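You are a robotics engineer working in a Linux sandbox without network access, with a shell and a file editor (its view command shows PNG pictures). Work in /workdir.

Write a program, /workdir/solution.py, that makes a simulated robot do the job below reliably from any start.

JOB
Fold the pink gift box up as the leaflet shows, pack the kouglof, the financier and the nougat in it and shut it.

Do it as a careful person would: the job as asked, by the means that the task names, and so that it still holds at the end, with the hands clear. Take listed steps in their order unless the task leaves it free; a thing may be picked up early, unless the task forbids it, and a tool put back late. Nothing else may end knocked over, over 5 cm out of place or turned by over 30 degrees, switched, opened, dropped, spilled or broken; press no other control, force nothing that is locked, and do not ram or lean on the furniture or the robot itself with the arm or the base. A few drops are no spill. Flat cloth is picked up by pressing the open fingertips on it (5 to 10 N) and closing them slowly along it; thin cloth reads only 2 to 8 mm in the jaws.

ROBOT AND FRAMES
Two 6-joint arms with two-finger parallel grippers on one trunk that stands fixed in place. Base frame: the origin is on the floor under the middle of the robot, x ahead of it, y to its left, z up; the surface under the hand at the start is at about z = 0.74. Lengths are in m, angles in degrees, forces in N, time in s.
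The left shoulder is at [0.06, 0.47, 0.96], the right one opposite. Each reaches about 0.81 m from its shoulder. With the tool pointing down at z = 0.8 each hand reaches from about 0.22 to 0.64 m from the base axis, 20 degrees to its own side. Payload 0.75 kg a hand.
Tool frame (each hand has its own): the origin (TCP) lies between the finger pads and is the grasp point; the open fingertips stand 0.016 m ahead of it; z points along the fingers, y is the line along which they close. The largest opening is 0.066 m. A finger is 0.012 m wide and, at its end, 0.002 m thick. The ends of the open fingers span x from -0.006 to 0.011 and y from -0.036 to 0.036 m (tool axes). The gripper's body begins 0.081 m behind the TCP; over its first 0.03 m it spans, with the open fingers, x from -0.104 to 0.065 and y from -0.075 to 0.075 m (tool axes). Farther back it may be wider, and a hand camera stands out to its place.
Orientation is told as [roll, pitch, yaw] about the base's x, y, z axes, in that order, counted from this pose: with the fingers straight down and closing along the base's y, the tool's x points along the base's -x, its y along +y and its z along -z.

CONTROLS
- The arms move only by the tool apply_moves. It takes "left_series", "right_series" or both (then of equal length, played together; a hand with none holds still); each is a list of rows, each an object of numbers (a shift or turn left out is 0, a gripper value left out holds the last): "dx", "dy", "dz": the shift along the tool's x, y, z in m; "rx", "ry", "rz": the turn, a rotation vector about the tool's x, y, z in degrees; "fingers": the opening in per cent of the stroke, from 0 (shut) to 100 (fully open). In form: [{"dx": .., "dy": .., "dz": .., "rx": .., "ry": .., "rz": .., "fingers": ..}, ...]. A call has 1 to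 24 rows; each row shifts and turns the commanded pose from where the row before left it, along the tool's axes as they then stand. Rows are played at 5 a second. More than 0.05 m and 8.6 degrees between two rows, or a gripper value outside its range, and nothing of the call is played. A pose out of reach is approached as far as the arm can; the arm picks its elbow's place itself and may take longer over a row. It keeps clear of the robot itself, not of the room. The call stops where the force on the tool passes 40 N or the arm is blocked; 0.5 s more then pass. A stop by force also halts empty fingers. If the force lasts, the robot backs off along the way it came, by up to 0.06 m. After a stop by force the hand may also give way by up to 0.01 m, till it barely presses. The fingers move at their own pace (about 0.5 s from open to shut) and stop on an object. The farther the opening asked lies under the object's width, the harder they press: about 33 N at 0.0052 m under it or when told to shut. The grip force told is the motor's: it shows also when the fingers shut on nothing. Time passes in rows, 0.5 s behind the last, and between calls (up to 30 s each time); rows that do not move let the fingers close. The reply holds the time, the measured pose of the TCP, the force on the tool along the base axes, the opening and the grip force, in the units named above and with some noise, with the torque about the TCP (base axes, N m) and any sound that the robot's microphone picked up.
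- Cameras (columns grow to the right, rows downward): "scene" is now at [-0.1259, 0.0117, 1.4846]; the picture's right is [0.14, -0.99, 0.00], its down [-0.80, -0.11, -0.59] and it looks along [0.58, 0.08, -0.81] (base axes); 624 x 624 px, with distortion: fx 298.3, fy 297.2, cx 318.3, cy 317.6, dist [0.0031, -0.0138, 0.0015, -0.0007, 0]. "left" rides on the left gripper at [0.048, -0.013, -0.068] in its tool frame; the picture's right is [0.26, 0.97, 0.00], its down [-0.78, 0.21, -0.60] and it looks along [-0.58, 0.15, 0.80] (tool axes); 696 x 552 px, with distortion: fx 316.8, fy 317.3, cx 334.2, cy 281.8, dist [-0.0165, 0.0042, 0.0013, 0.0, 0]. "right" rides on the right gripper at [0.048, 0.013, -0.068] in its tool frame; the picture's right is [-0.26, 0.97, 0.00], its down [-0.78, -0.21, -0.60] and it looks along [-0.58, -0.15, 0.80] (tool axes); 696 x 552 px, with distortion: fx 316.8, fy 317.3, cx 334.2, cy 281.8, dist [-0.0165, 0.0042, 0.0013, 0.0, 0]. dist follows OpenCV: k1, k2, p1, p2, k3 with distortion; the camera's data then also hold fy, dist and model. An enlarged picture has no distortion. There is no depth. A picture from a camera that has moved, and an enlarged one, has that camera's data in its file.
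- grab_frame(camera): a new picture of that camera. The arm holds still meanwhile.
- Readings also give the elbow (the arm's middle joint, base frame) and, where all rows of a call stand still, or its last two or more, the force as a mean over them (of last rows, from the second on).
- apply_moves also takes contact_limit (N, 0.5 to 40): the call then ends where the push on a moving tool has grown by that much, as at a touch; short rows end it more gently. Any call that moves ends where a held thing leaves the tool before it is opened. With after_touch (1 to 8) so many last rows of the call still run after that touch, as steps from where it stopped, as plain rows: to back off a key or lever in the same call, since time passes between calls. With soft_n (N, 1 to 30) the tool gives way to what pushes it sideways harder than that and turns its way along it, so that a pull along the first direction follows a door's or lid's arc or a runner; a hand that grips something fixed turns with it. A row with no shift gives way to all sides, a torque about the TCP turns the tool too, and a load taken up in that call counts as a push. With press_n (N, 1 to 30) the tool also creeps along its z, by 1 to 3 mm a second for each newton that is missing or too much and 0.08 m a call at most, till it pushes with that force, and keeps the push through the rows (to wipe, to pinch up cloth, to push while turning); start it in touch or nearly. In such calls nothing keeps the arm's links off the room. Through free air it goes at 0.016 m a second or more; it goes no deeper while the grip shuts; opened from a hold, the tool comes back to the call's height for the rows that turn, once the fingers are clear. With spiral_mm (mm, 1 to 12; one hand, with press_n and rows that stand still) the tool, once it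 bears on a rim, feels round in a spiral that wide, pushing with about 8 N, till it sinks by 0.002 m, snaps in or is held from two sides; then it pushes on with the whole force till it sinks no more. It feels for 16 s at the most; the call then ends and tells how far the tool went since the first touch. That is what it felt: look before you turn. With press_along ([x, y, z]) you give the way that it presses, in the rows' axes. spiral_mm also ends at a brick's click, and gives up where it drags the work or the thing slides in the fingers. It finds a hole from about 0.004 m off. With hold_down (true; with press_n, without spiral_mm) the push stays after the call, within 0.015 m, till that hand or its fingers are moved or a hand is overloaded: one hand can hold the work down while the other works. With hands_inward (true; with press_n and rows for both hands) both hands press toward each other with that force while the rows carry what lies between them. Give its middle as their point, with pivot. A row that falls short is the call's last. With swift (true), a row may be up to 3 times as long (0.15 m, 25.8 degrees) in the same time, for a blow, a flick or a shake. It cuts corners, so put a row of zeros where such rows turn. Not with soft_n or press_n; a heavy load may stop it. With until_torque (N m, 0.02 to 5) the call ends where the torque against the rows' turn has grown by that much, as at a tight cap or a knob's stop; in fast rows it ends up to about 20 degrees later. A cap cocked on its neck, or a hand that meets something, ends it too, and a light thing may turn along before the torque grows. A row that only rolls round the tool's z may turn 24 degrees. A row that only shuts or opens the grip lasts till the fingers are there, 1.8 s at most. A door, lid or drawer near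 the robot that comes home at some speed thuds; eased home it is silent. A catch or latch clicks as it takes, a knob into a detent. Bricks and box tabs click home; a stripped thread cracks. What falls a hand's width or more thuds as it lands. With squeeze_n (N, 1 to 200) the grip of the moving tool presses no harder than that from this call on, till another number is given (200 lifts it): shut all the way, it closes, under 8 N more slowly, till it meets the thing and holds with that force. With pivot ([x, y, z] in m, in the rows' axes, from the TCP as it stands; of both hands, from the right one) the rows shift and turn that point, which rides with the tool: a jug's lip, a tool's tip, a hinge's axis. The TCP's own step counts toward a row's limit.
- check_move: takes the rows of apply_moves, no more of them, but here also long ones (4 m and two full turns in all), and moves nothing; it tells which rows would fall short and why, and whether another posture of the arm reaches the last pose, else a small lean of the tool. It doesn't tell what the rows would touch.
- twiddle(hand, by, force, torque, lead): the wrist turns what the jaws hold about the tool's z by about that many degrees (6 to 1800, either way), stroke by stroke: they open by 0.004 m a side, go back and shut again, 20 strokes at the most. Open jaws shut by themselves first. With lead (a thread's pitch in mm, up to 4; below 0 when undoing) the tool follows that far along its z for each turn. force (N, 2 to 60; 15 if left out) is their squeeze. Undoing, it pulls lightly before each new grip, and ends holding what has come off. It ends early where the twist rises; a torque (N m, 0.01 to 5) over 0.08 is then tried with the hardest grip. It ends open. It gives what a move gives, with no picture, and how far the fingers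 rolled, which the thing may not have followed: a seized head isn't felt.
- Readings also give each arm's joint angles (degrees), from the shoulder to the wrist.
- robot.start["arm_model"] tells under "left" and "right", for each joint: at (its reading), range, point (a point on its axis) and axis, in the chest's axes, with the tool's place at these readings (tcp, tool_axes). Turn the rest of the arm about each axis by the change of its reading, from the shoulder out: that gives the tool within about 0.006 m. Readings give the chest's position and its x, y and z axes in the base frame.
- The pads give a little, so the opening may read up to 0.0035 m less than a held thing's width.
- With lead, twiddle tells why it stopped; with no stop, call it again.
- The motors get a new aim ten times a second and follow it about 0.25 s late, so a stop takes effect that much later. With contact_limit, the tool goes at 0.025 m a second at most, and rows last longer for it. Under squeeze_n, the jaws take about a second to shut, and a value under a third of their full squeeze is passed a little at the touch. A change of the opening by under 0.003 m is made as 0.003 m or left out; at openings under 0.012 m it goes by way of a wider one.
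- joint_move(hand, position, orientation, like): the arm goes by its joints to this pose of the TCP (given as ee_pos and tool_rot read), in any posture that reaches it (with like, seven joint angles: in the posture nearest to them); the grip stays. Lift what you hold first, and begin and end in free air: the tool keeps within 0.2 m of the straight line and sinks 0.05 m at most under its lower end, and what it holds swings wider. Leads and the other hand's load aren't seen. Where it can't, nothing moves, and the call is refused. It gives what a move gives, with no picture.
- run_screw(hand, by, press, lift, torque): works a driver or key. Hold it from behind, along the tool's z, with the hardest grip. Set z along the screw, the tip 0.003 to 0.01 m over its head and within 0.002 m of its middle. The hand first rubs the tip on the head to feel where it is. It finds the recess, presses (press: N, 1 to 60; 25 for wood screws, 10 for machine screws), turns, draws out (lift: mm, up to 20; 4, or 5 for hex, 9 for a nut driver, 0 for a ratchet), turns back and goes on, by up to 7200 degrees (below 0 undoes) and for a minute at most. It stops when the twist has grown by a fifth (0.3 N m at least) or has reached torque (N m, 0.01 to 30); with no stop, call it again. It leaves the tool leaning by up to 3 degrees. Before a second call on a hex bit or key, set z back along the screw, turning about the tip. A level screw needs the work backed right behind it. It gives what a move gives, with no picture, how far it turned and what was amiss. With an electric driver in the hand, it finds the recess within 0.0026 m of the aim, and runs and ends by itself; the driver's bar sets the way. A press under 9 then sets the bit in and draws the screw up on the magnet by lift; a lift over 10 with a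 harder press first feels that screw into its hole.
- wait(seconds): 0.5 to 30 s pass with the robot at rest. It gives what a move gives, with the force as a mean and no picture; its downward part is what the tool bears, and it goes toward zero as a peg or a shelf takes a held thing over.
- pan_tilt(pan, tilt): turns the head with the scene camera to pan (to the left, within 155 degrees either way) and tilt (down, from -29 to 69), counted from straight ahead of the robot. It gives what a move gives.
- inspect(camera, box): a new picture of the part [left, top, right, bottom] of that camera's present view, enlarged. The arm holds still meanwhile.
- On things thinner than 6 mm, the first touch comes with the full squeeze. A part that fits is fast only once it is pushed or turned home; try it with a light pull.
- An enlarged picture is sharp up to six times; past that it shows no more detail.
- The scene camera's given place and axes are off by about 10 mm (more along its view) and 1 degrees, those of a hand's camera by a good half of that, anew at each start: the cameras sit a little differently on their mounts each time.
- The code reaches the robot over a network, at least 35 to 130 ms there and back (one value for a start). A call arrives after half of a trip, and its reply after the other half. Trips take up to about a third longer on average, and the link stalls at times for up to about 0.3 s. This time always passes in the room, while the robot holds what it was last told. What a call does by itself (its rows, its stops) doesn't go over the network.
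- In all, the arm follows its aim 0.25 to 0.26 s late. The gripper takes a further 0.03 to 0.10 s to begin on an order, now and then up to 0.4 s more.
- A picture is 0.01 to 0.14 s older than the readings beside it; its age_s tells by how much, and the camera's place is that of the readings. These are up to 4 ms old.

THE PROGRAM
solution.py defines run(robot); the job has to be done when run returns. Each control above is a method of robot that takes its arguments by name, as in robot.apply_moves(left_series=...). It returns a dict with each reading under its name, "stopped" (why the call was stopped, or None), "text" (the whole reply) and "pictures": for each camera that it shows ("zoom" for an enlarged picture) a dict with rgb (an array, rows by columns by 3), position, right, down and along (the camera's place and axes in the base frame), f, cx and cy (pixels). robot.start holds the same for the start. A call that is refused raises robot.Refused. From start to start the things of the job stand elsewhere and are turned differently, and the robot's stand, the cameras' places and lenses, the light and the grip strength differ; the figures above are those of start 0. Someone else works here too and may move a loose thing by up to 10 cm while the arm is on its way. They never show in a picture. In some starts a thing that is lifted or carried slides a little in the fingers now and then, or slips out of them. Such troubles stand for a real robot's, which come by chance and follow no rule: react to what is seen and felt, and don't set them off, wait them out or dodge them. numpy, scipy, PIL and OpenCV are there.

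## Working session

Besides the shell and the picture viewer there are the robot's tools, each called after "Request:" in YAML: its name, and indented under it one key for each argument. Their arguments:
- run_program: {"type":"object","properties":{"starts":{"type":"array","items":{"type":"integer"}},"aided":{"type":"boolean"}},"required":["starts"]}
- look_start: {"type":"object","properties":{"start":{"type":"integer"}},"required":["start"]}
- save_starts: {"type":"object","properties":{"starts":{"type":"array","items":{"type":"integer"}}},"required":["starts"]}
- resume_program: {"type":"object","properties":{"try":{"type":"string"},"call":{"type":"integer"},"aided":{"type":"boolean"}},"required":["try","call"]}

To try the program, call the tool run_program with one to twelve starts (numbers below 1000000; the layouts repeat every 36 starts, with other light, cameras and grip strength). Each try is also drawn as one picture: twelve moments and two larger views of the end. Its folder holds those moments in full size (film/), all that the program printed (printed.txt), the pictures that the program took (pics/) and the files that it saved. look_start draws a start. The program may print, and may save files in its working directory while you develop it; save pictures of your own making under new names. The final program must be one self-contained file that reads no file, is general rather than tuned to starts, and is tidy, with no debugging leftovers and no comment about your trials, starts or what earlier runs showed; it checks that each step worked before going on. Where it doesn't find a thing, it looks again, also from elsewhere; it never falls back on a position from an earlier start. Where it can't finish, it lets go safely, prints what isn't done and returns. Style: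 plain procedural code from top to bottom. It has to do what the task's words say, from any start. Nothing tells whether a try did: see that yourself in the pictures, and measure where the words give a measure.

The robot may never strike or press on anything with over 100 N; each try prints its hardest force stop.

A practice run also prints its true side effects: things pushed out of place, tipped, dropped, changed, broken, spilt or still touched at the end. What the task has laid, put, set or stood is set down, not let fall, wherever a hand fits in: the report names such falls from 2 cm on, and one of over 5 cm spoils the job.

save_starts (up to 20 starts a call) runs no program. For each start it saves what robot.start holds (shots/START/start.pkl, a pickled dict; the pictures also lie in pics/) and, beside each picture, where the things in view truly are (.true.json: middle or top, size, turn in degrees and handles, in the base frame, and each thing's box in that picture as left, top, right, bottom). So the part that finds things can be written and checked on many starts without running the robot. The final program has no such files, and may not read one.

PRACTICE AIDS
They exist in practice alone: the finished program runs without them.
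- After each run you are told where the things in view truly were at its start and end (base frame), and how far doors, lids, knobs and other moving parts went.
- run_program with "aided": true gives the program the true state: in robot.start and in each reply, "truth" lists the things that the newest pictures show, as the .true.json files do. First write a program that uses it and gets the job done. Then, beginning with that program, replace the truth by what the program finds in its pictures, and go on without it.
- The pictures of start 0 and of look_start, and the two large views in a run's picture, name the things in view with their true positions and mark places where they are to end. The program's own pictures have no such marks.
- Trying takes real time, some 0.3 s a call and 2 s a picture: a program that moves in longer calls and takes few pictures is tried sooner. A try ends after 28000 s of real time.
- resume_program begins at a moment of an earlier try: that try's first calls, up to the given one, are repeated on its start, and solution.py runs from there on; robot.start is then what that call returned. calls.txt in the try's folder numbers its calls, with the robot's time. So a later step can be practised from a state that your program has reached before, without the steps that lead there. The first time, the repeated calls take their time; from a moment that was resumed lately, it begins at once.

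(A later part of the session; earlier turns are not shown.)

```bash
cd /workdir/src; cat /tmp/e1.py /tmp/x.py; cat a_base.py d_ops.py cz_room.py
```

```text
exec(open('/workdir/solution.py').read()); print=_print
import glob,time
def load(run,c):
    D.n, s, D.off, name = pickle.loads(zlib.decompress(base64.b64decode(open('/workdir/runs/%s/mark_c%s.txt'%(run,c)).read())))
    vars(state).update(s); state.bad_choices=[]
for d in sorted(glob.glob('/workdir/runs/11[15]_start*')):
    run=d.split('/')[-1]
    for l in open(d+'/trace.txt'):
        m=re.match(r'\s*(\d+) fold_ear (\w+) back',l)
        if not m: continue
        load(run,m[1]); hand=m[2]; wall='back'
        name, out, front = hand + " " + wall + " ear", -HANDS[hand], -1
        start = state.box[name]
        def behind(angle, how, clear=0, newtons=0):
            axes, shift = placements({**state.box, name: angle})[name]
            away = -placements({**state.box, name: max(angle, 10)})[name][0][:, 2]
            azimuth, swerve, tilt, camera = how
            azimuth = front * (swerve * angle / 140 - azimuth)
            return key(shift + axes @ vec(out * 141, -front * 70, -4) + clear * away,
                   stance(azimuth if out > 0 else 180 - azimuth, tilt, camera), 0, axes[:, 2] * newtons)
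        t=time.time()
        how = _easiest(hand, lambda *how: [behind(start, how, 18)] + [behind(angle, how) for angle in (start, max(start,10), 60, 125)],
                  (10, -5, -20, -35), (25, 0, 50), (46, 40, 52), (270, 240, 210, 135, 90), ignore=[name])
        cloud=box_points(None,[name])
        print(run,m[1],hand,how,'start %.0f'%(start),[int(distance_to_hand(k,cloud,22)) for k in [behind(start,how,18)]+[behind(a,how) for a in (start,-10,10,35,75,140)]],' '.join('%s %.0f'%(n,v) for n,v in zip(MN,np.min([margins(hand,k,cloud,22) for k in [behind(start,how,18)]+[behind(a,how) for a in (start,10,75,140)]],0)) if v<12))
_mv=move
_ea=easiest
def easiest(*a,**k):
    r=(10,25,40,240); say('how',r,'ear',state.box['right back ear'],state.box['back'],state.box['lid'],state.box['right wing']); return r
def move(hand,*keys,**o):
    if len(keys)>15:
        for i in range(0,len(keys),3):
            _mv(hand,*keys[i:i+3],**o); peek('k%d'%i)
        return
    _mv(hand,*keys,**o)
fold_ear('right','back')
"""Fold the pink gift box, pack the three cakes in it and shut it.

Lengths are in mm, angles in degrees, forces in N.  A pose is a pair: the point
midway between the fingertips, and the tool's axes as the columns of a matrix.
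The box frame has u to the right along the box, v toward the lid and z up.
"""
import contextlib
import itertools
import math
import re
from types import SimpleNamespace

import cv2
import numpy as np
from scipy.optimize import least_squares
from scipy.spatial import cKDTree
from scipy.spatial.transform import Rotation

X, Y, Z = np.eye(3)
HANDS = {"left": 1, "right": -1}
TABLE = 740.0
CARD = 3.0

state = SimpleNamespace()


class Trouble(Exception):
    """A step did not go as planned."""


class Refusal(Trouble):
    """The robot did not take a call."""


# ---------------------------------------------------------------- geometry

def vec(*values):
    return np.array(values, float)


def unit(v):
    return np.asarray(v, float) / np.linalg.norm(v)


def sin(angle):
    return math.sin(math.radians(angle))


def cos(angle):
    return math.cos(math.radians(angle))


def turn(axis, angle):
    """Rotation about a unit axis."""
    return cv2.Rodrigues(np.asarray(axis, float) * math.radians(angle))[0]


def rotation_vector(matrix):
    return Rotation.from_matrix(matrix).as_rotvec(degrees=True)


def tool_axes(shaft, closing):
    """Tool axes for a hand that stands along `shaft` from its tips and closes along `closing`."""
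    z = -unit(shaft)
    y = unit(closing - z * (closing @ z))
    return np.column_stack([np.cross(y, z), y, z])


def direction(azimuth, tilt):
    """Unit vector that leans by `tilt` from the vertical toward `azimuth`."""
    return vec(sin(tilt) * cos(azimuth), sin(tilt) * sin(azimuth), cos(tilt))


# ---------------------------------------------------------------- arm model

UPPER_ARM, ELBOW_SET, FOREARM = math.hypot(300, 60), math.degrees(math.atan2(60, 300)), 300.0
WRIST_TO_TIPS = vec(3.5, 0, 215.7)
TCP_TO_TIPS = vec(3.5, 0, 16)
FLANGE = np.array([[0, 0, 1.0], [0, 1, 0], [-1, 0, 0]])
TOOL_DOWN = np.diag([-1.0, 1, -1])
JOINT_LOW = vec(-170, -100, 8, -165, 4, -172)
JOINT_HIGH = vec(170, 68, 172, 165, 123, 172)
STIFFNESS = vec(1500, 5300, 3500, 1000, 1200, 500)  # N mm per degree
FRICTION = vec(0.25, 0.66, 0.43, 0.15, 0.15, 0.3)   # degrees by which a moving joint trails
DROOP = vec(0, 2.3, 1.7, 3.3, 3.2, 0) / 1000        # degrees by which a joint sinks per mm of lever to the hand
OPEN = 66.0


def shoulder(hand):
    return vec(60, 470 * HANDS[hand], 960)


def chain(hand, q):
    """Pose of the tool, and a point on and the direction of each joint's axis."""
    side, base = HANDS[hand], shoulder(hand)
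    waist = turn(Z, -side * q[0])
    elbow = base + waist @ turn(Y, q[1] + ELBOW_SET) @ Z * UPPER_ARM
    forearm = waist @ turn(Y, q[1] + q[2] - 90)
    wrist = elbow + forearm[:, 0] * FOREARM
    rolled = forearm @ turn(X, -side * q[3])
    bent = rolled @ turn(Y, q[4])
    axes = bent @ turn(X, -side * q[5]) @ FLANGE
    pivots = np.array([base, base, elbow, wrist, wrist, wrist])
    lines = np.array([-side * Z, waist[:, 1], waist[:, 1], -side * forearm[:, 0], rolled[:, 1], -side * bent[:, 0]])
    return (wrist + axes @ WRIST_TO_TIPS, axes), pivots, lines


def forward(hand, q):
    return chain(hand, q)[0]


def inverse(hand, pose):
    """Joint angles for a pose; NaN where the arm is too short."""
    side = HANDS[hand]
    wrist = pose[0] - pose[1] @ WRIST_TO_TIPS - shoulder(hand)
    cosine = (wrist @ wrist - UPPER_ARM ** 2 - FOREARM ** 2) / (2 * UPPER_ARM * FOREARM)
    if cosine > 1:
        return np.full(6, np.nan)
    azimuth, bend = math.degrees(math.atan2(wrist[1], wrist[0])), math.degrees(math.acos(cosine))
    lean = math.degrees(math.atan2(math.hypot(*wrist[:2]), wrist[2])
                        - math.atan2(FOREARM * sin(bend), UPPER_ARM + FOREARM * cosine))
    m = (turn(Z, azimuth) @ turn(Y, lean + bend - 90)).T @ pose[1] @ FLANGE.T
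    roll, pitch, spin = np.degrees([math.atan2(m[1, 0], -m[2, 0]), math.acos(np.clip(m[0, 0], -1, 1)),
                                    math.atan2(m[0, 1], m[0, 2])])
    return vec(-side * azimuth, lean - ELBOW_SET, bend + ELBOW_SET, -side * roll, pitch, -side * spin)


def deflection(hand, q, push):
    """By how much each joint's command has to lead for the hand to bear its own weight and to exert a force."""
    (point, axes), pivots, lines = chain(hand, q)
    return (DROOP * np.cross(lines, point - 140 * axes[:, 2] - pivots)[:, 2]
            + np.cross(lines, point - pivots) @ push / STIFFNESS)


def reachable(hand, pose, margin=0.0):
    q = inverse(hand, pose) - state.arms[hand].offset
    return bool(np.all((q > JOINT_LOW + margin) & (q < JOINT_HIGH - margin)))


# ---------------------------------------------------------------- motion

def call(name, **arguments):
    """Use one of the robot's controls, keep its readings, count the clicks and notice a cake that is lost."""
    try:
        reply = getattr(state.robot, name)(**arguments)
    except state.robot.Refused as refusal:
        raise Refusal("%s was refused: %s" % (name, refusal)) from refusal
    if "left_ee_pos" in reply:
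        state.reading = reply
    state.clicks += bool(re.search(r"heard:.*click", reply["text"]))
    if state.carrying and (gap("right") < state.carrying.width - 8 or "held thing left" in (reply.get("stopped") or "")):
        state.carrying, state.fallen = None, state.carrying.name
        resume_from_here("right")
        raise Trouble("the %s has slipped out of the fingers" % state.fallen)
    return reply


def read_pose(hand):
    axes = Rotation.from_euler("xyz", state.reading[hand + "_tool_rot"], degrees=True).as_matrix() @ TOOL_DOWN
    return 1000 * np.array(state.reading[hand + "_ee_pos"]) + axes @ TCP_TO_TIPS, axes


def read_joints(hand):
    return inverse(hand, read_pose(hand))


def actual(hand):
    """Where the tool really is: the readings corrected by the calibration."""
    return forward(hand, read_joints(hand) + state.arms[hand].offset)


def force(hand):
    return np.array(state.reading[hand + "_ft_force"])


def gap(hand):
    return 1000 * state.reading[hand + "_finger_gap"]


def resume_from_here(hand):
    """Take the arm's present pose as its aim.

    offset: true minus read joint angles; sag: what the joints' model misses; way: each joint's last direction.
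    """
    arm, read = state.arms[hand], read_joints(hand)
    arm.push, arm.sag, arm.way = np.zeros(3), np.zeros(6), np.zeros(6)
    lead = deflection(hand, read, arm.push) * (hand not in state.holds)
    arm.command, arm.aim, arm.joints = forward(hand, read + lead), actual(hand), read + arm.offset + lead


def key(point, axes, opening=None, push=(0, 0, 0)):
    """A waypoint: a pose, the opening there, and the force that the tips are to exert there."""
    return SimpleNamespace(pose=(np.asarray(point, float), axes), opening=opening, push=np.asarray(push, float))


def between(a, b, share):
    twist = rotation_vector(a[1].T @ b[1])
    return a[0] + (b[0] - a[0]) * share, a[1] @ turn(twist, share)


def distance(a, b, step, angle):
    """The number of rows that it takes from pose a to pose b."""
    return max(np.linalg.norm(b[0] - a[0]) / step, np.linalg.norm(rotation_vector(a[1].T @ b[1])) / angle)


def interpolate(hand, keys, step, angle):
    arm = state.arms[hand]
    last, rows = key(*arm.aim, arm.opening, arm.push), []
    for k in keys:
        opening = last.opening if k.opening is None else k.opening
        count = max(1, math.ceil(max(distance(last.pose, k.pose, step, angle), abs(opening - last.opening) / 25,
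                                     np.linalg.norm(k.push - last.push) / 5) - 1e-6))
        for share in np.arange(1, count + 1) / count:
            rows.append(key(*between(last.pose, k.pose, share), last.opening + (opening - last.opening) * share,
                            last.push + (k.push - last.push) * share))
        last = rows[-1]
    return rows


def compensate(hand, row):
    """The pose to command so that the soft, sticky joints come to this row and exert its force."""
    arm = state.arms[hand]
    if not reachable(hand, row.pose):
        raise Trouble("the %s arm does not reach %s" % (hand, np.round(row.pose[0])))
    q = inverse(hand, row.pose)
    q = q + deflection(hand, q, row.push) - arm.sag
    arm.way = np.clip(arm.way + (q - arm.joints) / 0.06, -1, 1)
    arm.joints, arm.aim, arm.push, arm.opening = q, row.pose, row.push, row.opening
    return forward(hand, q - arm.offset + arm.way * FRICTION)


def series(hand, commands):
    arm, rows = state.arms[hand], []
    for (point, axes), opening in commands:
        start, frame = arm.command
        shift = frame.T @ (point - start - (axes - frame) @ TCP_TO_TIPS) / 1000
        values = [*shift, *rotation_vector(frame.T @ axes), np.clip(100 * opening / OPEN, 0, 100)]
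        rows.append(dict(zip(("dx", "dy", "dz", "rx", "ry", "rz", "fingers"), map(float, values))))
        arm.command = point, axes
    return rows


def in_short_steps(commands):
    """The commands, each a pose and an opening for each hand, with more between those that lie too far apart."""
    last, result = {hand: state.arms[hand].command for hand in commands[0]}, []
    for command in commands:
        parts = max(1, math.ceil(max(distance(last[hand], pose, 46, 8.2) for hand, (pose, _) in command.items())))
        result += [{hand: (between(last[hand], pose, part / parts), opening) for hand, (pose, opening) in command.items()}
                   for part in range(1, parts + 1)]
        last = {hand: pose for hand, (pose, _) in command.items()}
    return result


def anchor(hand):
    """Give the command anew as an absolute pose, since the robot changes it at a stop or near its own body."""
    arm = state.arms[hand]
    if distance(actual(hand), arm.aim, 9, 3) > 1:
        resume_from_here(hand)
    point, axes = arm.command
    with contextlib.suppress(Refusal):
        call("joint_move", hand=hand, position=((point - axes @ TCP_TO_TIPS) / 1000).tolist(),
             orientation=Rotation.from_matrix(axes @ TOOL_DOWN).as_euler("xyz", degrees=True).tolist(),
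             like=state.reading[hand + "_joint angles"])


def play(paths, **options):
    """Play rows, given for one hand or both, in calls of at most 24."""
    for hand, rows in paths.items():
        for row in rows:
            if not reachable(hand, row.pose):
                raise Trouble("the %s arm does not reach %s" % (hand, np.round(row.pose[0])))
    queue = [{hand: (compensate(hand, row), row.opening) for hand, rows in paths.items() for row in rows[i:i + 1] or rows[-1:]}
             for i in range(max(map(len, paths.values())))]
    while queue:
        queue, before = in_short_steps(queue), {hand: vars(arm).copy() for hand, arm in state.arms.items()}
        rows = {hand + "_series": series(hand, [command[hand] for command in queue[:24]]) for hand in queue[0]}
        stopped = call("apply_moves", **rows, **options)["stopped"]
        if not stopped:
            queue = queue[24:]
            continue
        for hand in HANDS:
            resume_from_here(hand)
        row = re.search(r"row (\d+).*held thing left", stopped)
        if not row:
            raise Trouble("a move was stopped: " + stopped)
        # Card that slides off a finger is no mishap: the other hand takes up its hold again, and the move goes on.
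        for hand, arm in state.arms.items():
            vars(arm).update(before[hand], command=arm.command)
        idle = {hand: (arm["command"], arm["opening"]) for hand, arm in before.items() if hand not in paths}
        waiting = {hand: (state.arms[hand].command, opening) for hand, (_, opening) in queue[int(row.group(1)) - 1].items()}
        queue = [{**idle, **command} for command in [waiting] * 3 + queue[int(row.group(1)) - 1:]]


def move(hand, *keys, step=30.0, angle=7.0, **options):
    """Go through waypoints on straight lines, by at most `step` and `angle` a row."""
    play({hand: interpolate(hand, keys, step, angle)}, **options)


def joint_rows(hand, first, last):
    """Rows that go from one waypoint to another by the joints, which is safe from the wrist's limits."""
    start, end = inverse(hand, first.pose), inverse(hand, last.pose)
    probes = [forward(hand, start + (end - start) * share) for share in np.linspace(0, 1, 9)]
    count = math.ceil(8 * max(distance(a, b, 36, 7.2) for a, b in zip(probes, probes[1:])) - 1e-3)
    opening = state.arms[hand].opening if last.opening is None else last.opening
    return [key(*forward(hand, start + (end - start) * i / count), opening) for i in range(1, count + 1)]


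def here(hand):
    arm = state.arms[hand]
    return key(*arm.aim, arm.opening)


def swing(hand, goal):
    if not reachable(hand, goal.pose):
        raise Trouble("the %s arm does not reach %s" % (hand, np.round(goal.pose[0])))
< truncated lines 352-362 >
...return
        arm.sag = arm.sag + 0.7 * (inverse(hand, (point, axes)) - inverse(hand, arm.aim))
        play({hand: [key(*arm.aim, arm.opening, arm.push)] * 2})


# ---------------------------------------------------------------- touching the box

TIP_HALF_WIDTH = 6.25


def stance(azimuth, tilt, camera):
    """Tool axes in the box frame: the shaft leans by `tilt` toward `azimuth`, and the camera is toward the azimuth `camera`."""
    shaft = along(*direction(azimuth, tilt))
    return tool_axes(shaft, np.cross(-shaft, along(*direction(camera, 90))))


def backed(goal, length=0, height=0):
    """The waypoint drawn back along the tool and lifted."""
    return key(goal.pose[0] - goal.pose[1][:, 2] * length + Z * height, goal.pose[1], goal.opening)


def arrive(hand, goal, length=0, height=90):
    """Go to a waypoint at the box; unless the box is held, see first that it is still in its place."""
    travel(hand, backed(goal, length, height))
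    if not state.holds:
        before = place()
        look()
        if spread_of(place() - before) > 10:
            raise Trouble("the box has been moved")
    move(hand, goal, step=20)
    settle(hand)


def lean(hand, newtons):
    """Make the fingertips press down with this force; it is built up from below, since easing off misleads the reading."""
    arm, drop, push = state.arms[hand], 0, 0.6 * newtons
    for _ in range(8):
        move(hand, key(arm.aim[0] - Z * drop, arm.aim[1], None, -Z * push), step=4)
        missing = newtons - (force(hand)[2] - arm.idle)
        if missing < 0.1 * newtons:
            return
        more = np.clip(newtons - 2 - push, 0, 0.6 * missing)
        drop, push = 2.5 if missing > 0.85 * newtons else (0.6 * missing - more) / 4.5, push + more
    if missing > 0.5 * newtons:
        raise Trouble("the %s hand finds no hold" % hand)


def insist(hand, limit=12):
    """Push harder until the hand, held back by the card, has come to its waypoint."""
    arm = state.arms[hand]
    (point, axes), push, extra = arm.aim, arm.push, 0
    for _ in range(3):
        short = (point - actual(hand)[0]) @ unit(push)
        if short < 1 or extra == limit:
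            return
        extra = min(limit, extra + 1.2 * short)
        move(hand, key(point + extra * unit(push), axes, None, push), step=4)


def touching(point, axes):
    """The waypoint at which the shut fingertips just touch a point from above."""
    return key(point + Z * TIP_HALF_WIDTH * abs(axes[2, 0]), axes, 0)


def press(hand, touch, newtons):
    """Set the shut fingertips down and lean on them; the jaws must not slant by much over 40 degrees, or a tip digs in."""
    arrive(hand, backed(touch, 0, 8), 70, 10)
    state.arms[hand].idle = force(hand)[2]
    state.holds[hand] = None
    move(hand, touch, step=4)
    lean(hand, newtons)
    state.arms[hand].held_at = actual(hand)[0]


def clear_hands():
    """Let go of the box and take both hands aside."""
    for hand in list(state.holds):
        move(hand, backed(here(hand), 0, 14), step=7)
        del state.holds[hand]
        move(hand, backed(here(hand), 65, 15))
    for hand in sorted(HANDS, key=lambda hand: -state.arms[hand].aim[0][2]):
        if distance(state.arms[hand].aim, park_key(hand).pose, 10, 10) > 1:
            travel(hand, park_key(hand))


def holding(hand, spot):
    """Whether a hand has been set on this spot of the box and still presses there."""
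    arm = state.arms[hand]
    return (state.holds.get(hand) == spot and force(hand)[2] - arm.idle > 12
            and np.linalg.norm(actual(hand)[0] - arm.held_at) < 5)


def hold(hand, u, v, newtons, *stances, ignore=()):
    """Press the box on the table at a point of its floor, so that the other hand can work."""
    if holding(hand, (u, v)):
        return
    clear_hands()
    look()

    def plan(*how):
        touch = touching(at(u, v, CARD), stance(*how))
        return [key(*backed(touch, 0, 3).pose, 0, -Z * newtons), backed(touch, 70, 18)]

    press(hand, touching(at(u, v, CARD), stance(*easiest(hand, plan, *stances, ignore=ignore))), newtons)
    state.holds[hand] = u, v
    look()


def drag(way, spins):
    """Slide the box along a way under the fingertips that press on it, while each hand turns by its angle in `spins`."""
    way = np.concatenate([np.linspace(a, b, 2 + int(spread_of(b - a) / 11))[1:] for a, b in zip(way, way[1:])])
    turned, paths = way[-1, 2] - state.box["yaw"], {}
    for hand in state.holds:
        arm = state.arms[hand]
        start = key((*actual(hand)[0][:2], arm.aim[0][2]), arm.aim[1], 0)
        track = carried(start, way, -arm.push[2], np.clip(spins[hand] * turned / (turned ** 2 + 1), 0, 1))
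        paths[hand] = track + [track[-1], key(*track[-1].pose, 0, arm.push * Z)]
    play(paths)
    state.box.update(zip(("x", "y", "yaw"), way[-1]))
    look()


def slide(goal, grips):
    """Slide the flat blank toward a new place, as far as the arms turn and the fingertips keep their hold.

    `grips` gives, for each hand that is to press on it, the points (u, v) to choose from.
    """
    clear_hands()
    look()
    way, follow, spots = route(goal), {}, {}
    if abs(goal[2] - way[0, 2]) > 48:
        goal = way[abs(way[:, 2] - way[0, 2]) < 33][-1]
        way = route(goal)
    for hand, points in grips.items():
        def touch(point, azimuth, tilt, camera):
            return touching(at(*point, CARD), stance(azimuth if hand == "right" else 180 - azimuth, tilt, camera))

        def plan(share, *how):
            return [backed(touch(*how), 70, 18)] + carried(backed(touch(*how), 0, 3), way[::3], 22, share)

        on_table = [point for point in points if at(*point, 0)[0] > state.front_edge] or points[-1:]
        stances = ((30, 40, 20), (-90, 90)) if hand == "right" else ((15, 25, 5), (-90, 90, 180, 225, 135))
        follow[hand], spots[hand], *how = easiest(hand, plan, (1, 0.3), on_table, (-20, 10, -45, 35), *stances, way=way[::3])
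        press(hand, touch(spots[hand], *how), 16 if state.holds else 22)
    look()
    legs = np.array_split(way[1:], min(6, 1 + int(spread_of(goal - way[0]) / 55))) + [[goal]] * (len(grips) - 1)
    for before, leg in zip([way[:1]] + legs, legs):
        slip = max(np.hypot(*(actual(hand)[0] - at(*spot, 0))[:2]) for hand, spot in spots.items())
        if slip > 35 or spread_of(goal - place()) < 15:
            break
        drag(np.r_[[place()], leg], {hand: share * (leg[-1][2] - before[-1][2]) for hand, share in follow.items()})
    clear_hands()
    look()


def crease_frame(name, offset, camera, side=0, spin=0):
    """A function that gives waypoints in a plane across the crease between the floor and a wall.

    It takes a point (outward, up) from the crease, the elevation of the hand's shaft
    over the outward direction, and which tip is there: -1 inner, 1 outer, 0 both.
    The shaft leans out of that plane by `side`, toward the side where the camera is.
    """
    panel = PANELS[name]
    outward, aside = along(*panel.outward), along(*direction(camera, 90))
    origin = at(*(panel.hinge[:2] + np.abs(panel.outward[1::-1]) * offset), CARD / 2)
    sign = np.sign(tool_axes(Z, outward)[:, 0] @ aside)

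    def waypoint(place, elevation, opening, tip=0, push=(0, 0), width=None):
        shaft = outward * cos(elevation) + Z * sin(elevation)
        across = outward * sin(elevation) - Z * cos(elevation)
        point = (origin + outward * place[0] + Z * place[1] - across * tip * (width or opening) / 2
                 + shaft * TIP_HALF_WIDTH * abs(sin(side)))
        return key(point, tool_axes(shaft * cos(side) + aside * sin(side), sign * across) @ turn(Z, spin), opening,
                   outward * push[0] + Z * push[1])

    return waypoint


def polar(radius, angle):
    return radius * vec(cos(angle), sin(angle))


def steps(start, end, size):
    return np.linspace(start, end, math.ceil(abs(end - start) / size) + 1)[1:]


def chain_point(*links):
    """The end of a chain of panels, each given by its length and its angle to the one before."""
    return sum(polar(length, angle) for (length, _), angle in zip(links, np.cumsum([a for _, a in links])))


def rest(seconds):
    call("wait", seconds=seconds)


# ---------------------------------------------------------------- room for the hands

HAND_BLOCKS = np.array([((-34, -75, -116), (27, 75, -97)), ((-108, -21, -151), (-34, 21, -112)),
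                        ((28, -23, -100), (66, 23, -60)), ((-35, -35, -250), (35, 35, -116)),
                        ((-25, -30, -97), (22, 30, -60))], float)
HAND_POINTS = np.concatenate([list(itertools.product(*[np.linspace(a, b, 2 + int((b - a) / 22)) for a, b in zip(*block)]))
                              for block in HAND_BLOCKS] + [[(0, 0, -depth) for depth in range(20, 60, 10)]])
PLATFORM = vec(170, 833)  # the front and the top of the robot's stand


def panel_points(number, panel, spacing=9):
    outline = panel.outline[:, :2].astype(np.float32)
    grid = itertools.product(*[np.arange(low + 4, high, spacing) for low, high in zip(outline.min(0), outline.max(0))])
    inside = [(u, v, CARD / 2) for u, v in grid if cv2.pointPolygonTest(outline, (float(u), float(v)), False) > 0]
    return np.array(inside + list(BORDER_POINT[BORDER_PANEL == number]))


PANEL_POINTS = {name: panel_points(number, panel) for number, (name, panel) in enumerate(PANELS.items())}


def box_points(folds=None, ignore=()):
    placed = placements({**state.box, **(folds or {})})
    return np.concatenate([PANEL_POINTS[name] @ axes.T + shift for name, (axes, shift) in placed.items()
                           if name not in ignore])


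def hand_points(pose):
    return pose[0] + HAND_POINTS @ pose[1].T


def distance_to_hand(waypoint, points, tips=0):
    """How near the points come to the hand, leaving out the fingers' last `tips` mm."""
    local = (points - waypoint.pose[0]) @ waypoint.pose[1]
    local = local[np.sum((local + 120 * Z) ** 2, axis=1) < 170 ** 2]
    depth, opening = -local[:, 2], OPEN if waypoint.opening is None else waypoint.opening
    taper = np.clip(depth, 0, 71)
    fingers = np.column_stack([np.abs(local[:, 0] + taper / 20) - TIP_HALF_WIDTH - 0.31 * taper,
                               np.abs(np.abs(local[:, 1]) - opening / 2 - 1 - taper / 5) - 1 - taper / 5,
                               np.maximum(tips - depth, depth - 97)])
    outside = np.concatenate([np.maximum(HAND_BLOCKS[:4, :1] - local, local - HAND_BLOCKS[:4, 1:]), [fingers]])
    return np.min(np.linalg.norm(np.maximum(outside, 0), axis=2) + np.minimum(outside.max(2), 0), initial=40)


def distance_to_cake(waypoint, points):
    """How near the points come to a cake in the fingers."""
    if not state.carrying:
        return np.inf
    apart = points - waypoint.pose[0]
    return np.maximum(np.hypot(*apart.T[:2]) - 34, np.abs(apart[:, 2] - 7) - 12).min()


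def margins(hand, waypoint, cloud, tips, apart=True):
    """What is left to the joints' limits and to all that the hand might hit; 15 is ample."""
    q = np.nan_to_num(inverse(hand, waypoint.pose) - state.arms[hand].offset, nan=-200)
    body = commanded = hand_points(waypoint.pose)
    if waypoint.push.any():
        commanded = hand_points(forward(hand, q + state.arms[hand].offset + deflection(hand, q, waypoint.push)))
    commanded = np.r_[commanded, waypoint.pose[0] + np.outer((-0.5, 0.5), waypoint.pose[1][:, 1]) * (waypoint.opening or 0)]
    other = hand_points(state.arms["left" if hand == "right" else "right"].aim)
    joints = np.minimum(q - JOINT_LOW, JOINT_HIGH - q) * (1, 2, 1, 1, 1, 1)
    joints[2] = min(joints[2], (UPPER_ARM + FOREARM) * (1 - cos((q[2] - ELBOW_SET) / 2)))
    room = np.r_[joints,
                 np.maximum(commanded[:, 0] - PLATFORM[0], commanded[:, 2] - PLATFORM[1]).min() - 12,
                 body[:, 2].min() - TABLE - 5,
                 distance_to_hand(waypoint, state.obstacles, tips) - 6]
    return np.r_[room, distance_to_hand(waypoint, other) - 12 if apart else 40,
                 min(distance_to_hand(waypoint, cloud, tips) * 1.2, distance_to_cake(waypoint, cloud))]


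def strain(hand, waypoints, cloud, tips=22, moved=()):
    """Zero for waypoints with ample room; it grows as they come near a limit or a thing.

    If the box goes along with the last waypoints, `moved` holds its points for each of them.
    """
    clouds = [cloud] * (len(waypoints) - len(moved)) + list(moved)
    least = np.min([margins(hand, waypoint, points, tips, points is cloud)
                    for waypoint, points in zip(waypoints, clouds)], axis=0)
    jumps = np.diff([inverse(hand, waypoint.pose) for waypoint in waypoints], axis=0)
    return (np.sum(np.maximum(15 - least, 0) ** 2)
            + 1000 * (np.any(least[:6] < (0, 0, 0, 40, 6, 0)) or np.any(np.abs(jumps) > 140)))


def easiest(hand, plan, *choices, ignore=(), folds=None, way=()):
    """The choices for which plan(*choices) gives the waypoints with the most room; earlier ones are preferred.

    If the box goes along with the last waypoints, `way` holds its place for each of them.
    """
    cloud, moved = box_points(folds, ignore), [box_points(dict(zip(("x", "y", "yaw"), stop)), ignore) for stop in way]
    options, best = list(itertools.product(*choices)), (np.inf, None)
    for rank, option in enumerate(options):
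        toll = 8 * rank / len(options) + 40 * ((hand, plan.__qualname__, option) in state.bad_choices)
        if toll < best[0]:
            best = min(best, (toll + strain(hand, plan(*option), cloud, moved=moved), option))
    state.choices.append((hand, plan.__qualname__, best[1]))
    return best[1]


def travel(hand, goal):
    """Go to a waypoint through free air, over or around whatever is in the way."""
    anchor(hand)
    state.arms[hand].sag = np.zeros(6)
    start, cloud, routes = here(hand), box_points(), []
    for rise, toward, bow in ((0, 0, 0), (0, 40, 0), (0, 0, 60), (0, 0, 120), (40, 0, 0), (40, 0, 100), (50, 50, 0),
                              (100, 0, 0), (100, 100, 0), (150, 60, 0), (170, 170, 0), (230, 0, 0)):
        top = max(start.pose[0][2], goal.pose[0][2]) + rise
        way = [key(k.pose[0] + Z * (top - k.pose[0][2]) * (rise > 0) + vec(-0.3, 0.4 * HANDS[hand], 0) * toward
                   * (k.pose[0][0] > 300), k.pose[1], goal.opening) for k in (start, goal)]
        if bow:
            point, axes = forward(hand, np.nan_to_num(inverse(hand, way[0].pose) + inverse(hand, way[1].pose)) / 2)
            way.insert(1, key((point[0] - bow, point[1], top), axes, goal.opening))
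        if all(reachable(hand, k.pose) for k in (*way, goal)):
            rows = [row for a, b in zip([start] + way, way + [goal]) for row in joint_rows(hand, a, b)] or [goal]
            routes.append((strain(hand, rows, cloud, 0) + 2 * len(rows), len(routes), rows))
    if not routes:
        raise Trouble("the %s arm does not reach %s" % (hand, np.round(goal.pose[0])))
    play({hand: min(routes)[2]})
```

```bash
cd /workdir/src; cat g_job.py; cat dry.py dry20.sh mk.sh exn.py
```

```text
# ---------------------------------------------------------------- the job

FALLEN = 50


def back_out(hand):
    """Let go of whatever the fingers pinch, and draw the hand back by the first way that is free."""
    start = here(hand)
    start.opening = state.arms[hand].opening = max(start.opening, min(OPEN, gap(hand) + 10) if gap(hand) > 0.8 else 0)
    for length, height in ((70, 15), (30, 60), (50, 0)):
        with contextlib.suppress(Trouble):
            move(hand, *[here(hand)] * 2)
            return move(hand, backed(here(hand), length, height), step=10, squeeze_n=200)


def withdraw():
    """After a mishap: put back a cake that is still held, and take both hands out of the way."""
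    with contextlib.suppress(Trouble):
        if state.carrying:
            set_down(state.carrying.origin)
    state.carrying = None
    for _ in range(3):
        for hand in HANDS:
            if hand not in state.holds and state.arms[hand].aim[0][2] < TABLE + 230:
                back_out(hand)
        with contextlib.suppress(Trouble):
            return clear_hands()
        state.holds.clear()


def keep_place():
    """Bring the box to the place chosen for the present work, unless it is there or its lid overhangs the front wall."""
    for _ in range(4):
        leeway, covered = (20, state.box["lid"] + state.box["flap"] > 55) if "front" in state.standing else (33, False)
        if state.station is None or covered or spread_of(state.station - place()) < leeway:
            return
        if state.box["back"] > 15:
            carry(state.station)
        else:
            slide(state.station, {"right": [(150, 0), (125, 75), (85, -20), (70, 130)],
                                  "left": [(-60, 60), (-85, 0), (-60, 130)]})


def work_at(wish, weights=(2, 1, 12), brink=65, reach=695):
    """Choose the box's place for the next steps, as near to a wished one as there is room."""
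    state.wish = vec(max(wish[0], min(state.front_edge + brink, 400)), *wish[1:]), weights, brink, reach
    state.bad_places, state.bad_choices = [], []
    state.station = station(*state.wish)


def achieve(what, done, step, hinges=None, tries=4, recheck=None):
    """Repeat a step until its result shows, with other stances and at last at another place.

    `hinges` gives the ranges of those that a mishap may leave anywhere.
    """
    for left in range(tries, 0, -1):
        if done():
            return
        if any(state.box[wall] < FALLEN for wall in state.standing):
            raise Trouble("a wall has fallen back")
        if left == 2 < tries and state.wish:
            state.bad_places.append(place())
            state.station = station(*state.wish)
        try:
            state.choices = []
            keep_place()
            step()
            if done():
                return
            clear_hands()
        except Trouble as trouble:
            print("While %s: %s." % (what, trouble))
            state.bad_choices += state.choices[-1:]
            withdraw()
        look(hinges, suspects=HINGES)
        if recheck:
            recheck()
    if not done():
        raise Trouble(what + " did not work")


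def bent(name, angle):
    return lambda: state.box[name] > angle


def get_ready():
    """Calibrate both hands and survey the table."""
    calibrate("left")
    survey_table()
    state.front_edge = min(c[:, 0].min() for c in corners(state.box))
    if np.hypot(*(at(150, 0, 0) - shoulder("right"))[:2]) > 660 or at(150, 0, 0)[0] < 240:
        goal = station(vec(310, 180, state.box["yaw"]), (1, 1, 50))
        achieve("drawing the blank nearer", lambda: np.hypot(*(goal - place())[:2]) < 30,
                lambda: slide(goal, {"left": [(0, 35)]}))
    calibrate("right")


def raise_back():
    def hold_floor():
        hold("right", 85, -20, 25, (-30, -40), (43,), (-90,))

    def tip_flap():
        hold_floor()
        tip_up("left", "flap", ("back", -20, 180), 209.3)

    def lift():
        achieve("tipping the flap up", bent("flap", 11), tip_flap, {"flap": (0, 36)}, 6)
        hold_floor()
        lift_lid()

    def overfold():
        hold_floor()
        overfold_back()

    if "back" in state.standing:
        return
    work_at((np.clip(state.leaflet - 295, 275, 310), 205, -62), (2, 1, 15), 0, np.inf)
    hinges = {"back": (0, 100), "lid": (-45, 90), "flap": (-25, 36)}
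    achieve("lifting the lid", bent("back", 28), lift, hinges)
    achieve("folding the back wall", bent("back", 76), overfold, hinges)
    state.standing.add("back")


def raise_front():
    def tip(name, frame, *how):
        achieve("tipping the %s wall up" % name, bent(name, 11), lambda: tip_up("left", name, frame, *how), {name: (0, 36)}, 6)

    def fold():
        tip("front", ("front", -95, 180, 16), 57.3, 126)
        hold("right", 135, 5, 27, (-15, 0, -30), (30, 36, 41), (-90,))
        fold_front()

    if "front" in state.standing:
        return
    work_at((380, 160, -107), (4, 1, 9))
    for side in ("right", "left"):
        tip(side + " inner", (side + " outer", -28, -90, 16), 120.8)
    achieve("folding the front wall", bent("front", 76), fold, {"front": (0, 100)})
    state.standing.add("front")


def hold_opposite(hand):
    """Hold the box so that this hand can work at the ears and the strip of its side."""
    if hand == "right":
        # The fingers stand right behind the front wall, which would else give way before its ear does.
        hold("left", -30, -36, 25, (180,), (8, 14, 20), (0,), ignore=["front"])
    else:
        hold("right", 30, 0, 25, (0, -45, -90), (8, 14, 20, 26), (180, 0, -90, 90))


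def turn_ear(hand, wall):
    """Fold an ear in, and once more if it stays well short of square."""
    def fold():
        hold_opposite(hand)
        fold_ear(hand, wall)

    name = "%s %s ear" % (hand, wall)
    achieve("folding the " + name, bent(name, 66), fold, {name: (-30, 105)})
    with contextlib.suppress(Trouble):
        achieve("squaring the " + name, bent(name, 80), fold, {name: (-30, 105)}, 1)


def raise_strip(hand):
    """Turn both ears of one side in and bend that side's strip up."""
    def bend():
        # Where only the strip's end has risen, an ear stands on its root.
        if state.box[hand + " inner"] > 35:
            for wall in ("front", "back"):
                hold_opposite(hand)
                fold_ear(hand, wall)
        hold_opposite(hand)
        raise_side(hand)

    turn_ear(hand, "front")
    turn_ear(hand, "back")
    achieve("raising the %s side" % hand, bent(hand + " outer", 22), bend, {hand + " outer": (0, 60), hand + " inner": (0, 70)})


def hold_beside(hand):
    """Hold the box so that this hand can work at its side wall."""
    if hand == "right":
        hold("left", -65, -10, 22, (-135, -90, 180), (14, 8, 20), (0, 45, 90, -45))
    else:
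        hold("right", 50, -5, 22, (0, -25, -45), (8, 14, 20), (90, 180, -90))


def stand_back_wall():
    """Try to stand the back wall upright by either ear, since the ears of a sagging wall stand in the side walls' way."""
    def square():
        hand = next(hands) if state.box["right inner"] < 55 else "left"
        turn_ear(hand, "back")
        hold_beside(hand)
        square_back(hand)

    hands = iter(("right", "left"))
    with contextlib.suppress(Trouble):
        achieve("standing the back wall up", bent("back", 84), square, {"back": (60, 100)}, 2)


def lock_side(hand):
    """Roll a side wall over the ears until its tab clicks into the floor."""
    def lock():
        if not closed():
            if not state.locked:
                stand_back_wall()
            if state.box[hand + " top"] < 30:
                raise_strip(hand)
            hold_beside(hand)
            crease_top(hand)
            if state.box[hand + " outer"] < 25:
                return
        hold_beside(hand)
        roll_over(hand)
        if closed():
            click_home(hand)

    def locked():
        return hand + " outer" in state.locked or state.clicks > clicks and closed()

    clicks, closed = state.clicks, bent(hand + " outer", 80)
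    achieve("locking the %s wall" % hand, locked, lock,
            {hand + " outer": (0, 92), hand + " top": (0, 100), hand + " inner": (0, 120)}, 6)
    angles = {hand + " outer": 89.5, hand + " top": 87, hand + " inner": 92, hand + " front ear": 89.5, hand + " back ear": 89.5}
    if hand == "left":
        angles.update(front=89.6, back=89.6)
    state.box.update(angles)
    state.locked.update(angles)


def fold_wing(hand):
    def fold():
        if hand == "right":
            hold("left", -20, -8, 22, (-135, 180, -90), (8, 14, 0), (180, 90, 0, -90))
        else:
            hold_beside(hand)
        if state.box[hand + " wing"] < 25:
            bend_wing(hand)
        pinch_wing(hand)

    achieve("folding the %s wing" % hand, bent(hand + " wing", 84), fold, {hand + " wing": (0, 125)})


def fold_walls():
    raise_back()
    raise_front()
    work_at((365, 140, -93))
    raise_strip("right")
    work_at((330, 110, -81))
    lock_side("right")
    work_at((330, 110, -97))
    raise_strip("left")
    lock_side("left")
    fold_wing("left")
    fold_wing("right")


def start_over(trouble):
    print("The folding is taken up anew: %s." % trouble)
    withdraw()
    look(suspects=HINGES)
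    state.standing = {wall for wall in state.standing if state.box[wall] >= FALLEN}


def fold_box():
    """Fold the blank up; after a setback, go through the steps again and pass over those whose result still shows."""
    for _ in range(2):
        try:
            return fold_walls()
        except Trouble as trouble:
            start_over(trouble)
    fold_walls()


def pack_cakes():
    """Pack the cakes; one that has fallen into the box is taken up again and set in its place."""
    def packed():
        clear_hands()
        return all([inside_box(find_cake(name).foot) for name in CAKES]) and not state.fallen

    def pack_the_rest():
        fallen, state.fallen = state.fallen, None
        for name in CAKES:
            if name == fallen or not inside_box(state.cakes[name].foot):
                pack(name)

    work_at((315, 50, -42), (3, 1.5, 1.5), 35, np.inf)
    state.cakes, state.fallen = {}, None
    obstacles, state.obstacles = state.obstacles, state.fixtures
    achieve("packing the cakes", packed, pack_the_rest, tries=6)
    state.obstacles = obstacles


def shut_box():
    def bend():
        hold_wall()
        bend_flap("left")

    def tuck():
        achieve("bending the flap", lambda: state.box["flap"] > 36 or state.box["lid"] > 20, bend, hinges)
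        hold_wall()
        shut_lid()

    work_at((335, 110, -85))
    hinges = {"lid": (-50, 93), "flap": (0, 100)}
    for _ in range(3):
        achieve("tucking the flap in", bent("lid", 68), tuck, hinges, recheck=look_at_lid)
        press_lid()
        if state.box["lid"] > 82:
            return clear_hands()
    raise Trouble("the lid does not stay shut")


def run(robot):
    undone = {"folding the box": fold_box, "packing the cakes": pack_cakes, "shutting the box": shut_box}
    try:
        begin(robot)
        get_ready()
        for name, step in list(undone.items()):
            step()
            del undone[name]
        print("The box is folded, packed and shut.")
    except Trouble as trouble:
        print("Not done: %s (%s)." % (", ".join(undone), trouble))
        withdraw()
# kinematic dry run of ../solution.py over layouts.  usage: dry.py "starts"
import sys,os,json,glob
os.chdir('/tmp'); exec(open('/workdir/solution.py').read())
def layout(s):
    T={}
    if s>=100:
        x,y,w=SYN[s-100]; a=vec(cos(w+90),sin(w+90))*.08; SLATE[s]=(435,670) if s%2 else (485,620)
        return {'pink gift box':dict(centre=(.33+.03*(s%3),.28),yaw=-100+12*(s%4)),'financier':dict(centre=(x/1e3,y/1e3),yaw=w),'kouglof':dict(centre=vec(x,y)/1e3+a,yaw=w),'nougat':dict(centre=vec(x,y)/1e3-a,yaw=w)}
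    for f in glob.glob('/workdir/shots/%d/pics/*.true.json'%s):
        for t in json.load(open(f))['things']: T[t['name']]=t
    return T
SLATE={0:(435,670),1:(485,470),2:(435,450),3:(485,620),4:(435,520),5:(535,520),6:(435,490),7:(385,520),8:(535,550),9:(435,620),10:(385,520),11:(485,620),12:(435,520),13:(535,670),14:(435,570),15:(435,620),16:(485,670),17:(385,520),18:(435,670),19:(435,670)}
SYN=[(400,-140,0),(350,-70,90),(430,-110,45),(430,-110,135),(340,-150,20),(340,-130,140),(480,-70,70),(560,-120,100),(330,-300,30),(560,-260,150)]
def fplay(paths,**o):
    for h,rows in paths.items():
        for r in rows:
            if not reachable(h,r.pose): raise Trouble('%s unreachable %s in %s q %s'%(h,np.round(r.pose[0]),D.stack,np.round(inverse(h,r.pose))))
        a=state.arms[h]; a.aim,a.push,a.opening=r.pose,r.push,r.opening
        if D.stack and _inspect.stack(0)[2].function=='move':
            m=np.min([margins(h,k,np.zeros((1,3)),22,False) for k in rows[::2]],axis=0); bad=' '.join('%s %.0f'%(n,v) for n,v in zip(MN,m) if v<1 and n!='table')
            if bad: say('    move',h[0],_inspect.stack(0)[3].function,bad)
_play=fplay; nop=lambda *a,**k:None
actual=lambda h:state.arms[h].aim; force=lambda h:-state.arms[h].push; anchor=settle=insist=look=_rest=nop; D.dry=True
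gap=lambda h:{'pack':50}.get(D.stack[-1] if D.stack else '',3)
def lean(h,n): move(h,key(state.arms[h].aim[0],state.arms[h].aim[1],None,Z*(2-n)))
def level(h,w,edge,reach,shove): arrive(h,w((edge+5,8),86,OPEN,1)); return 87,0
_tu=tip_up
def tip_up(*a):
    global gap
    g=gap; gap=lambda h:60
    try:_tu(*a)
    finally: gap=g
_look=look
_ch=click_home
def click_home(h): _ch(h); state.clicks+=1
def look_at_lid(): clear_hands(); state.box.update(lid=88,flap=90)
def begin(r): state.arms={h:SimpleNamespace(offset=np.zeros(6),aim=park_key(h).pose,opening=OPEN,push=np.zeros(3),idle=0,held_at=0) for h in HANDS}; state.holds={}; state.carrying=False; state.reading={}; state.clicks=0; state.station=state.wish=None; state.locked=set(); state.standing=set(); state.bad_places=[]; state.choices=[]; state.bad_choices=[]; state.robot=SimpleNamespace(Refused=KeyError)
def calibrate(h):
    if h=='left': b=T['pink gift box']; state.box=flat_box(b['centre'][0]*1000,b['centre'][1]*1000,b['yaw'])
    survey_poses(h,8)
def survey_table():
    f=T['financier']; c=vec(*f['centre'][:2],0)*1000+Z*745; sx,sy=SLATE[S]
    state.dish=np.r_[filled(c,118,270,f['yaw']),filled(c+20*Z,64,216,f['yaw'])]; state.leaflet=sx+190
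    state.fixtures=np.r_[filled(vec(sx,sy-52,745),310,84,0),[(state.leaflet+.2*z,y,TABLE+z) for y in range(sy-680,sy-200,15) for z in range(0,281,20)]]; state.obstacles=np.r_[state.fixtures,state.dish]
def find_cake(n):
    return state.cakes.setdefault(n,SimpleNamespace(foot=vec(*T[n]['centre'][:2],0)*1000+Z*DISH_TOP,yaw=T[n]['yaw']))
def hover_over(n):
    a,b=plan_cake(n); c=box_points(); note('right','take tilt %.0f'%np.degrees(np.arccos(-a.pose[1][2,2])),[a],c,12,5); note('right','give',[b],c,12,3); travel('right',backed(a,0,50)); return a,b
print=lambda *a:say('PRINT',*a)
for S in eval(sys.argv[1]):
    T=layout(S)
    if 'slate platter' in T: SLATE[S]=tuple(int(round(x*1000)) for x in T['slate platter']['centre'][:2])
    D.lines=[]; D.stack=[]; t0=time.time(); run(SimpleNamespace(Refused=KeyError)); out=[]; op=''
    for l in D.lines:
        l=' '.join(l.split()[1:]); w=l.split()[0]
        if w in('slide','carry'): out.append(w[0]+l[l.index('['):].replace('.','').replace(' ',',')); op=w
        elif w in('plan','move') or w=='PRINT' and 'END' not in l:
            x='%s:%s'%(op,l.replace('plan ','') if os.environ.get('V') or w!='plan' else l.split()[1]+('T' if 'travel' in l else '')+l.split('|')[1])
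            if x not in out: out.append(x)
        elif w not in('pressed','grip','==','PRINT'): op=l.replace('left','l').replace('right','r').replace(' ','.')
    _print(S,*out,'(%.0fs)'%(time.time()-t0),sep=' ; ',flush=True)
#!/bin/bash
cd /workdir/src; export OMP_NUM_THREADS=1 OPENBLAS_NUM_THREADS=1
(python3 dry.py "range(0,20,2)" > /tmp/d0.txt &  python3 dry.py "range(1,20,2)" > /tmp/d1.txt; wait); sort -n /tmp/d0.txt /tmp/d1.txt | sed 's/ c\[[^;]*;//g' | cut -c1-${1:-300}
#!/bin/bash
# mk.sh [-f] | [-r RUNDIR MARK] [python statements]
cd /workdir/src
P="a_base.py b_see.py bz_things.py c_cal.py cy_station.py cz_room.py d_ops.py e_fold.py f_pack.py g_job.py"
if [ "$1" = "-f" ]; then cat $P > ../solution.py; python3 -m py_compile ../solution.py; exit; fi
R="RESUME = None"
if [ "$1" = "-r" ]; then d=$(ls -d /workdir/runs/$2* | head -1); R="RESUME = '$(cat $d/mark_$3.txt)'"; grep "MARK $3 " $d/trace.txt; shift 3; fi
{ cat $P; echo; echo "SOURCE_FOLD = '''$(sed -n '/^def fold_walls/,/^$/p' g_job.py | sed '1d')'''"; cat dbg.py; echo "$R"; echo "$@"; } > ../solution.py
python3 -m py_compile ../solution.py
"""exn.py file.py 'statements' RUN:CALL ... : one dev build that resumes from any of several marks"""
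import sys,subprocess
f,st,*ms=sys.argv[1:]
d={}
for m in ms:
    run,c=m.split(':'); n=c.lstrip('c')
    if c[0]=='s': n=[l.split()[0] for l in open('/workdir/runs/%s/trace.txt'%run) if 'MARK %s '%c in l][0]
    else: c='c'+n
    t=[float(l.split()[1]) for l in open('/workdir/runs/%s/calls.txt'%run) if l.split()[0]==n][0]
    d[t]=open('/workdir/runs/%s/mark_%s.txt'%(run,c)).read(); print(run,n,t)
code="RESUMES=%r\nRESUME=1\n"%d+("EXP=%r\n"%open(f).read() if f!='-' else '')+st
subprocess.run(['./mk.sh']); open('/workdir/solution.py','a').write(code+'\n')
```

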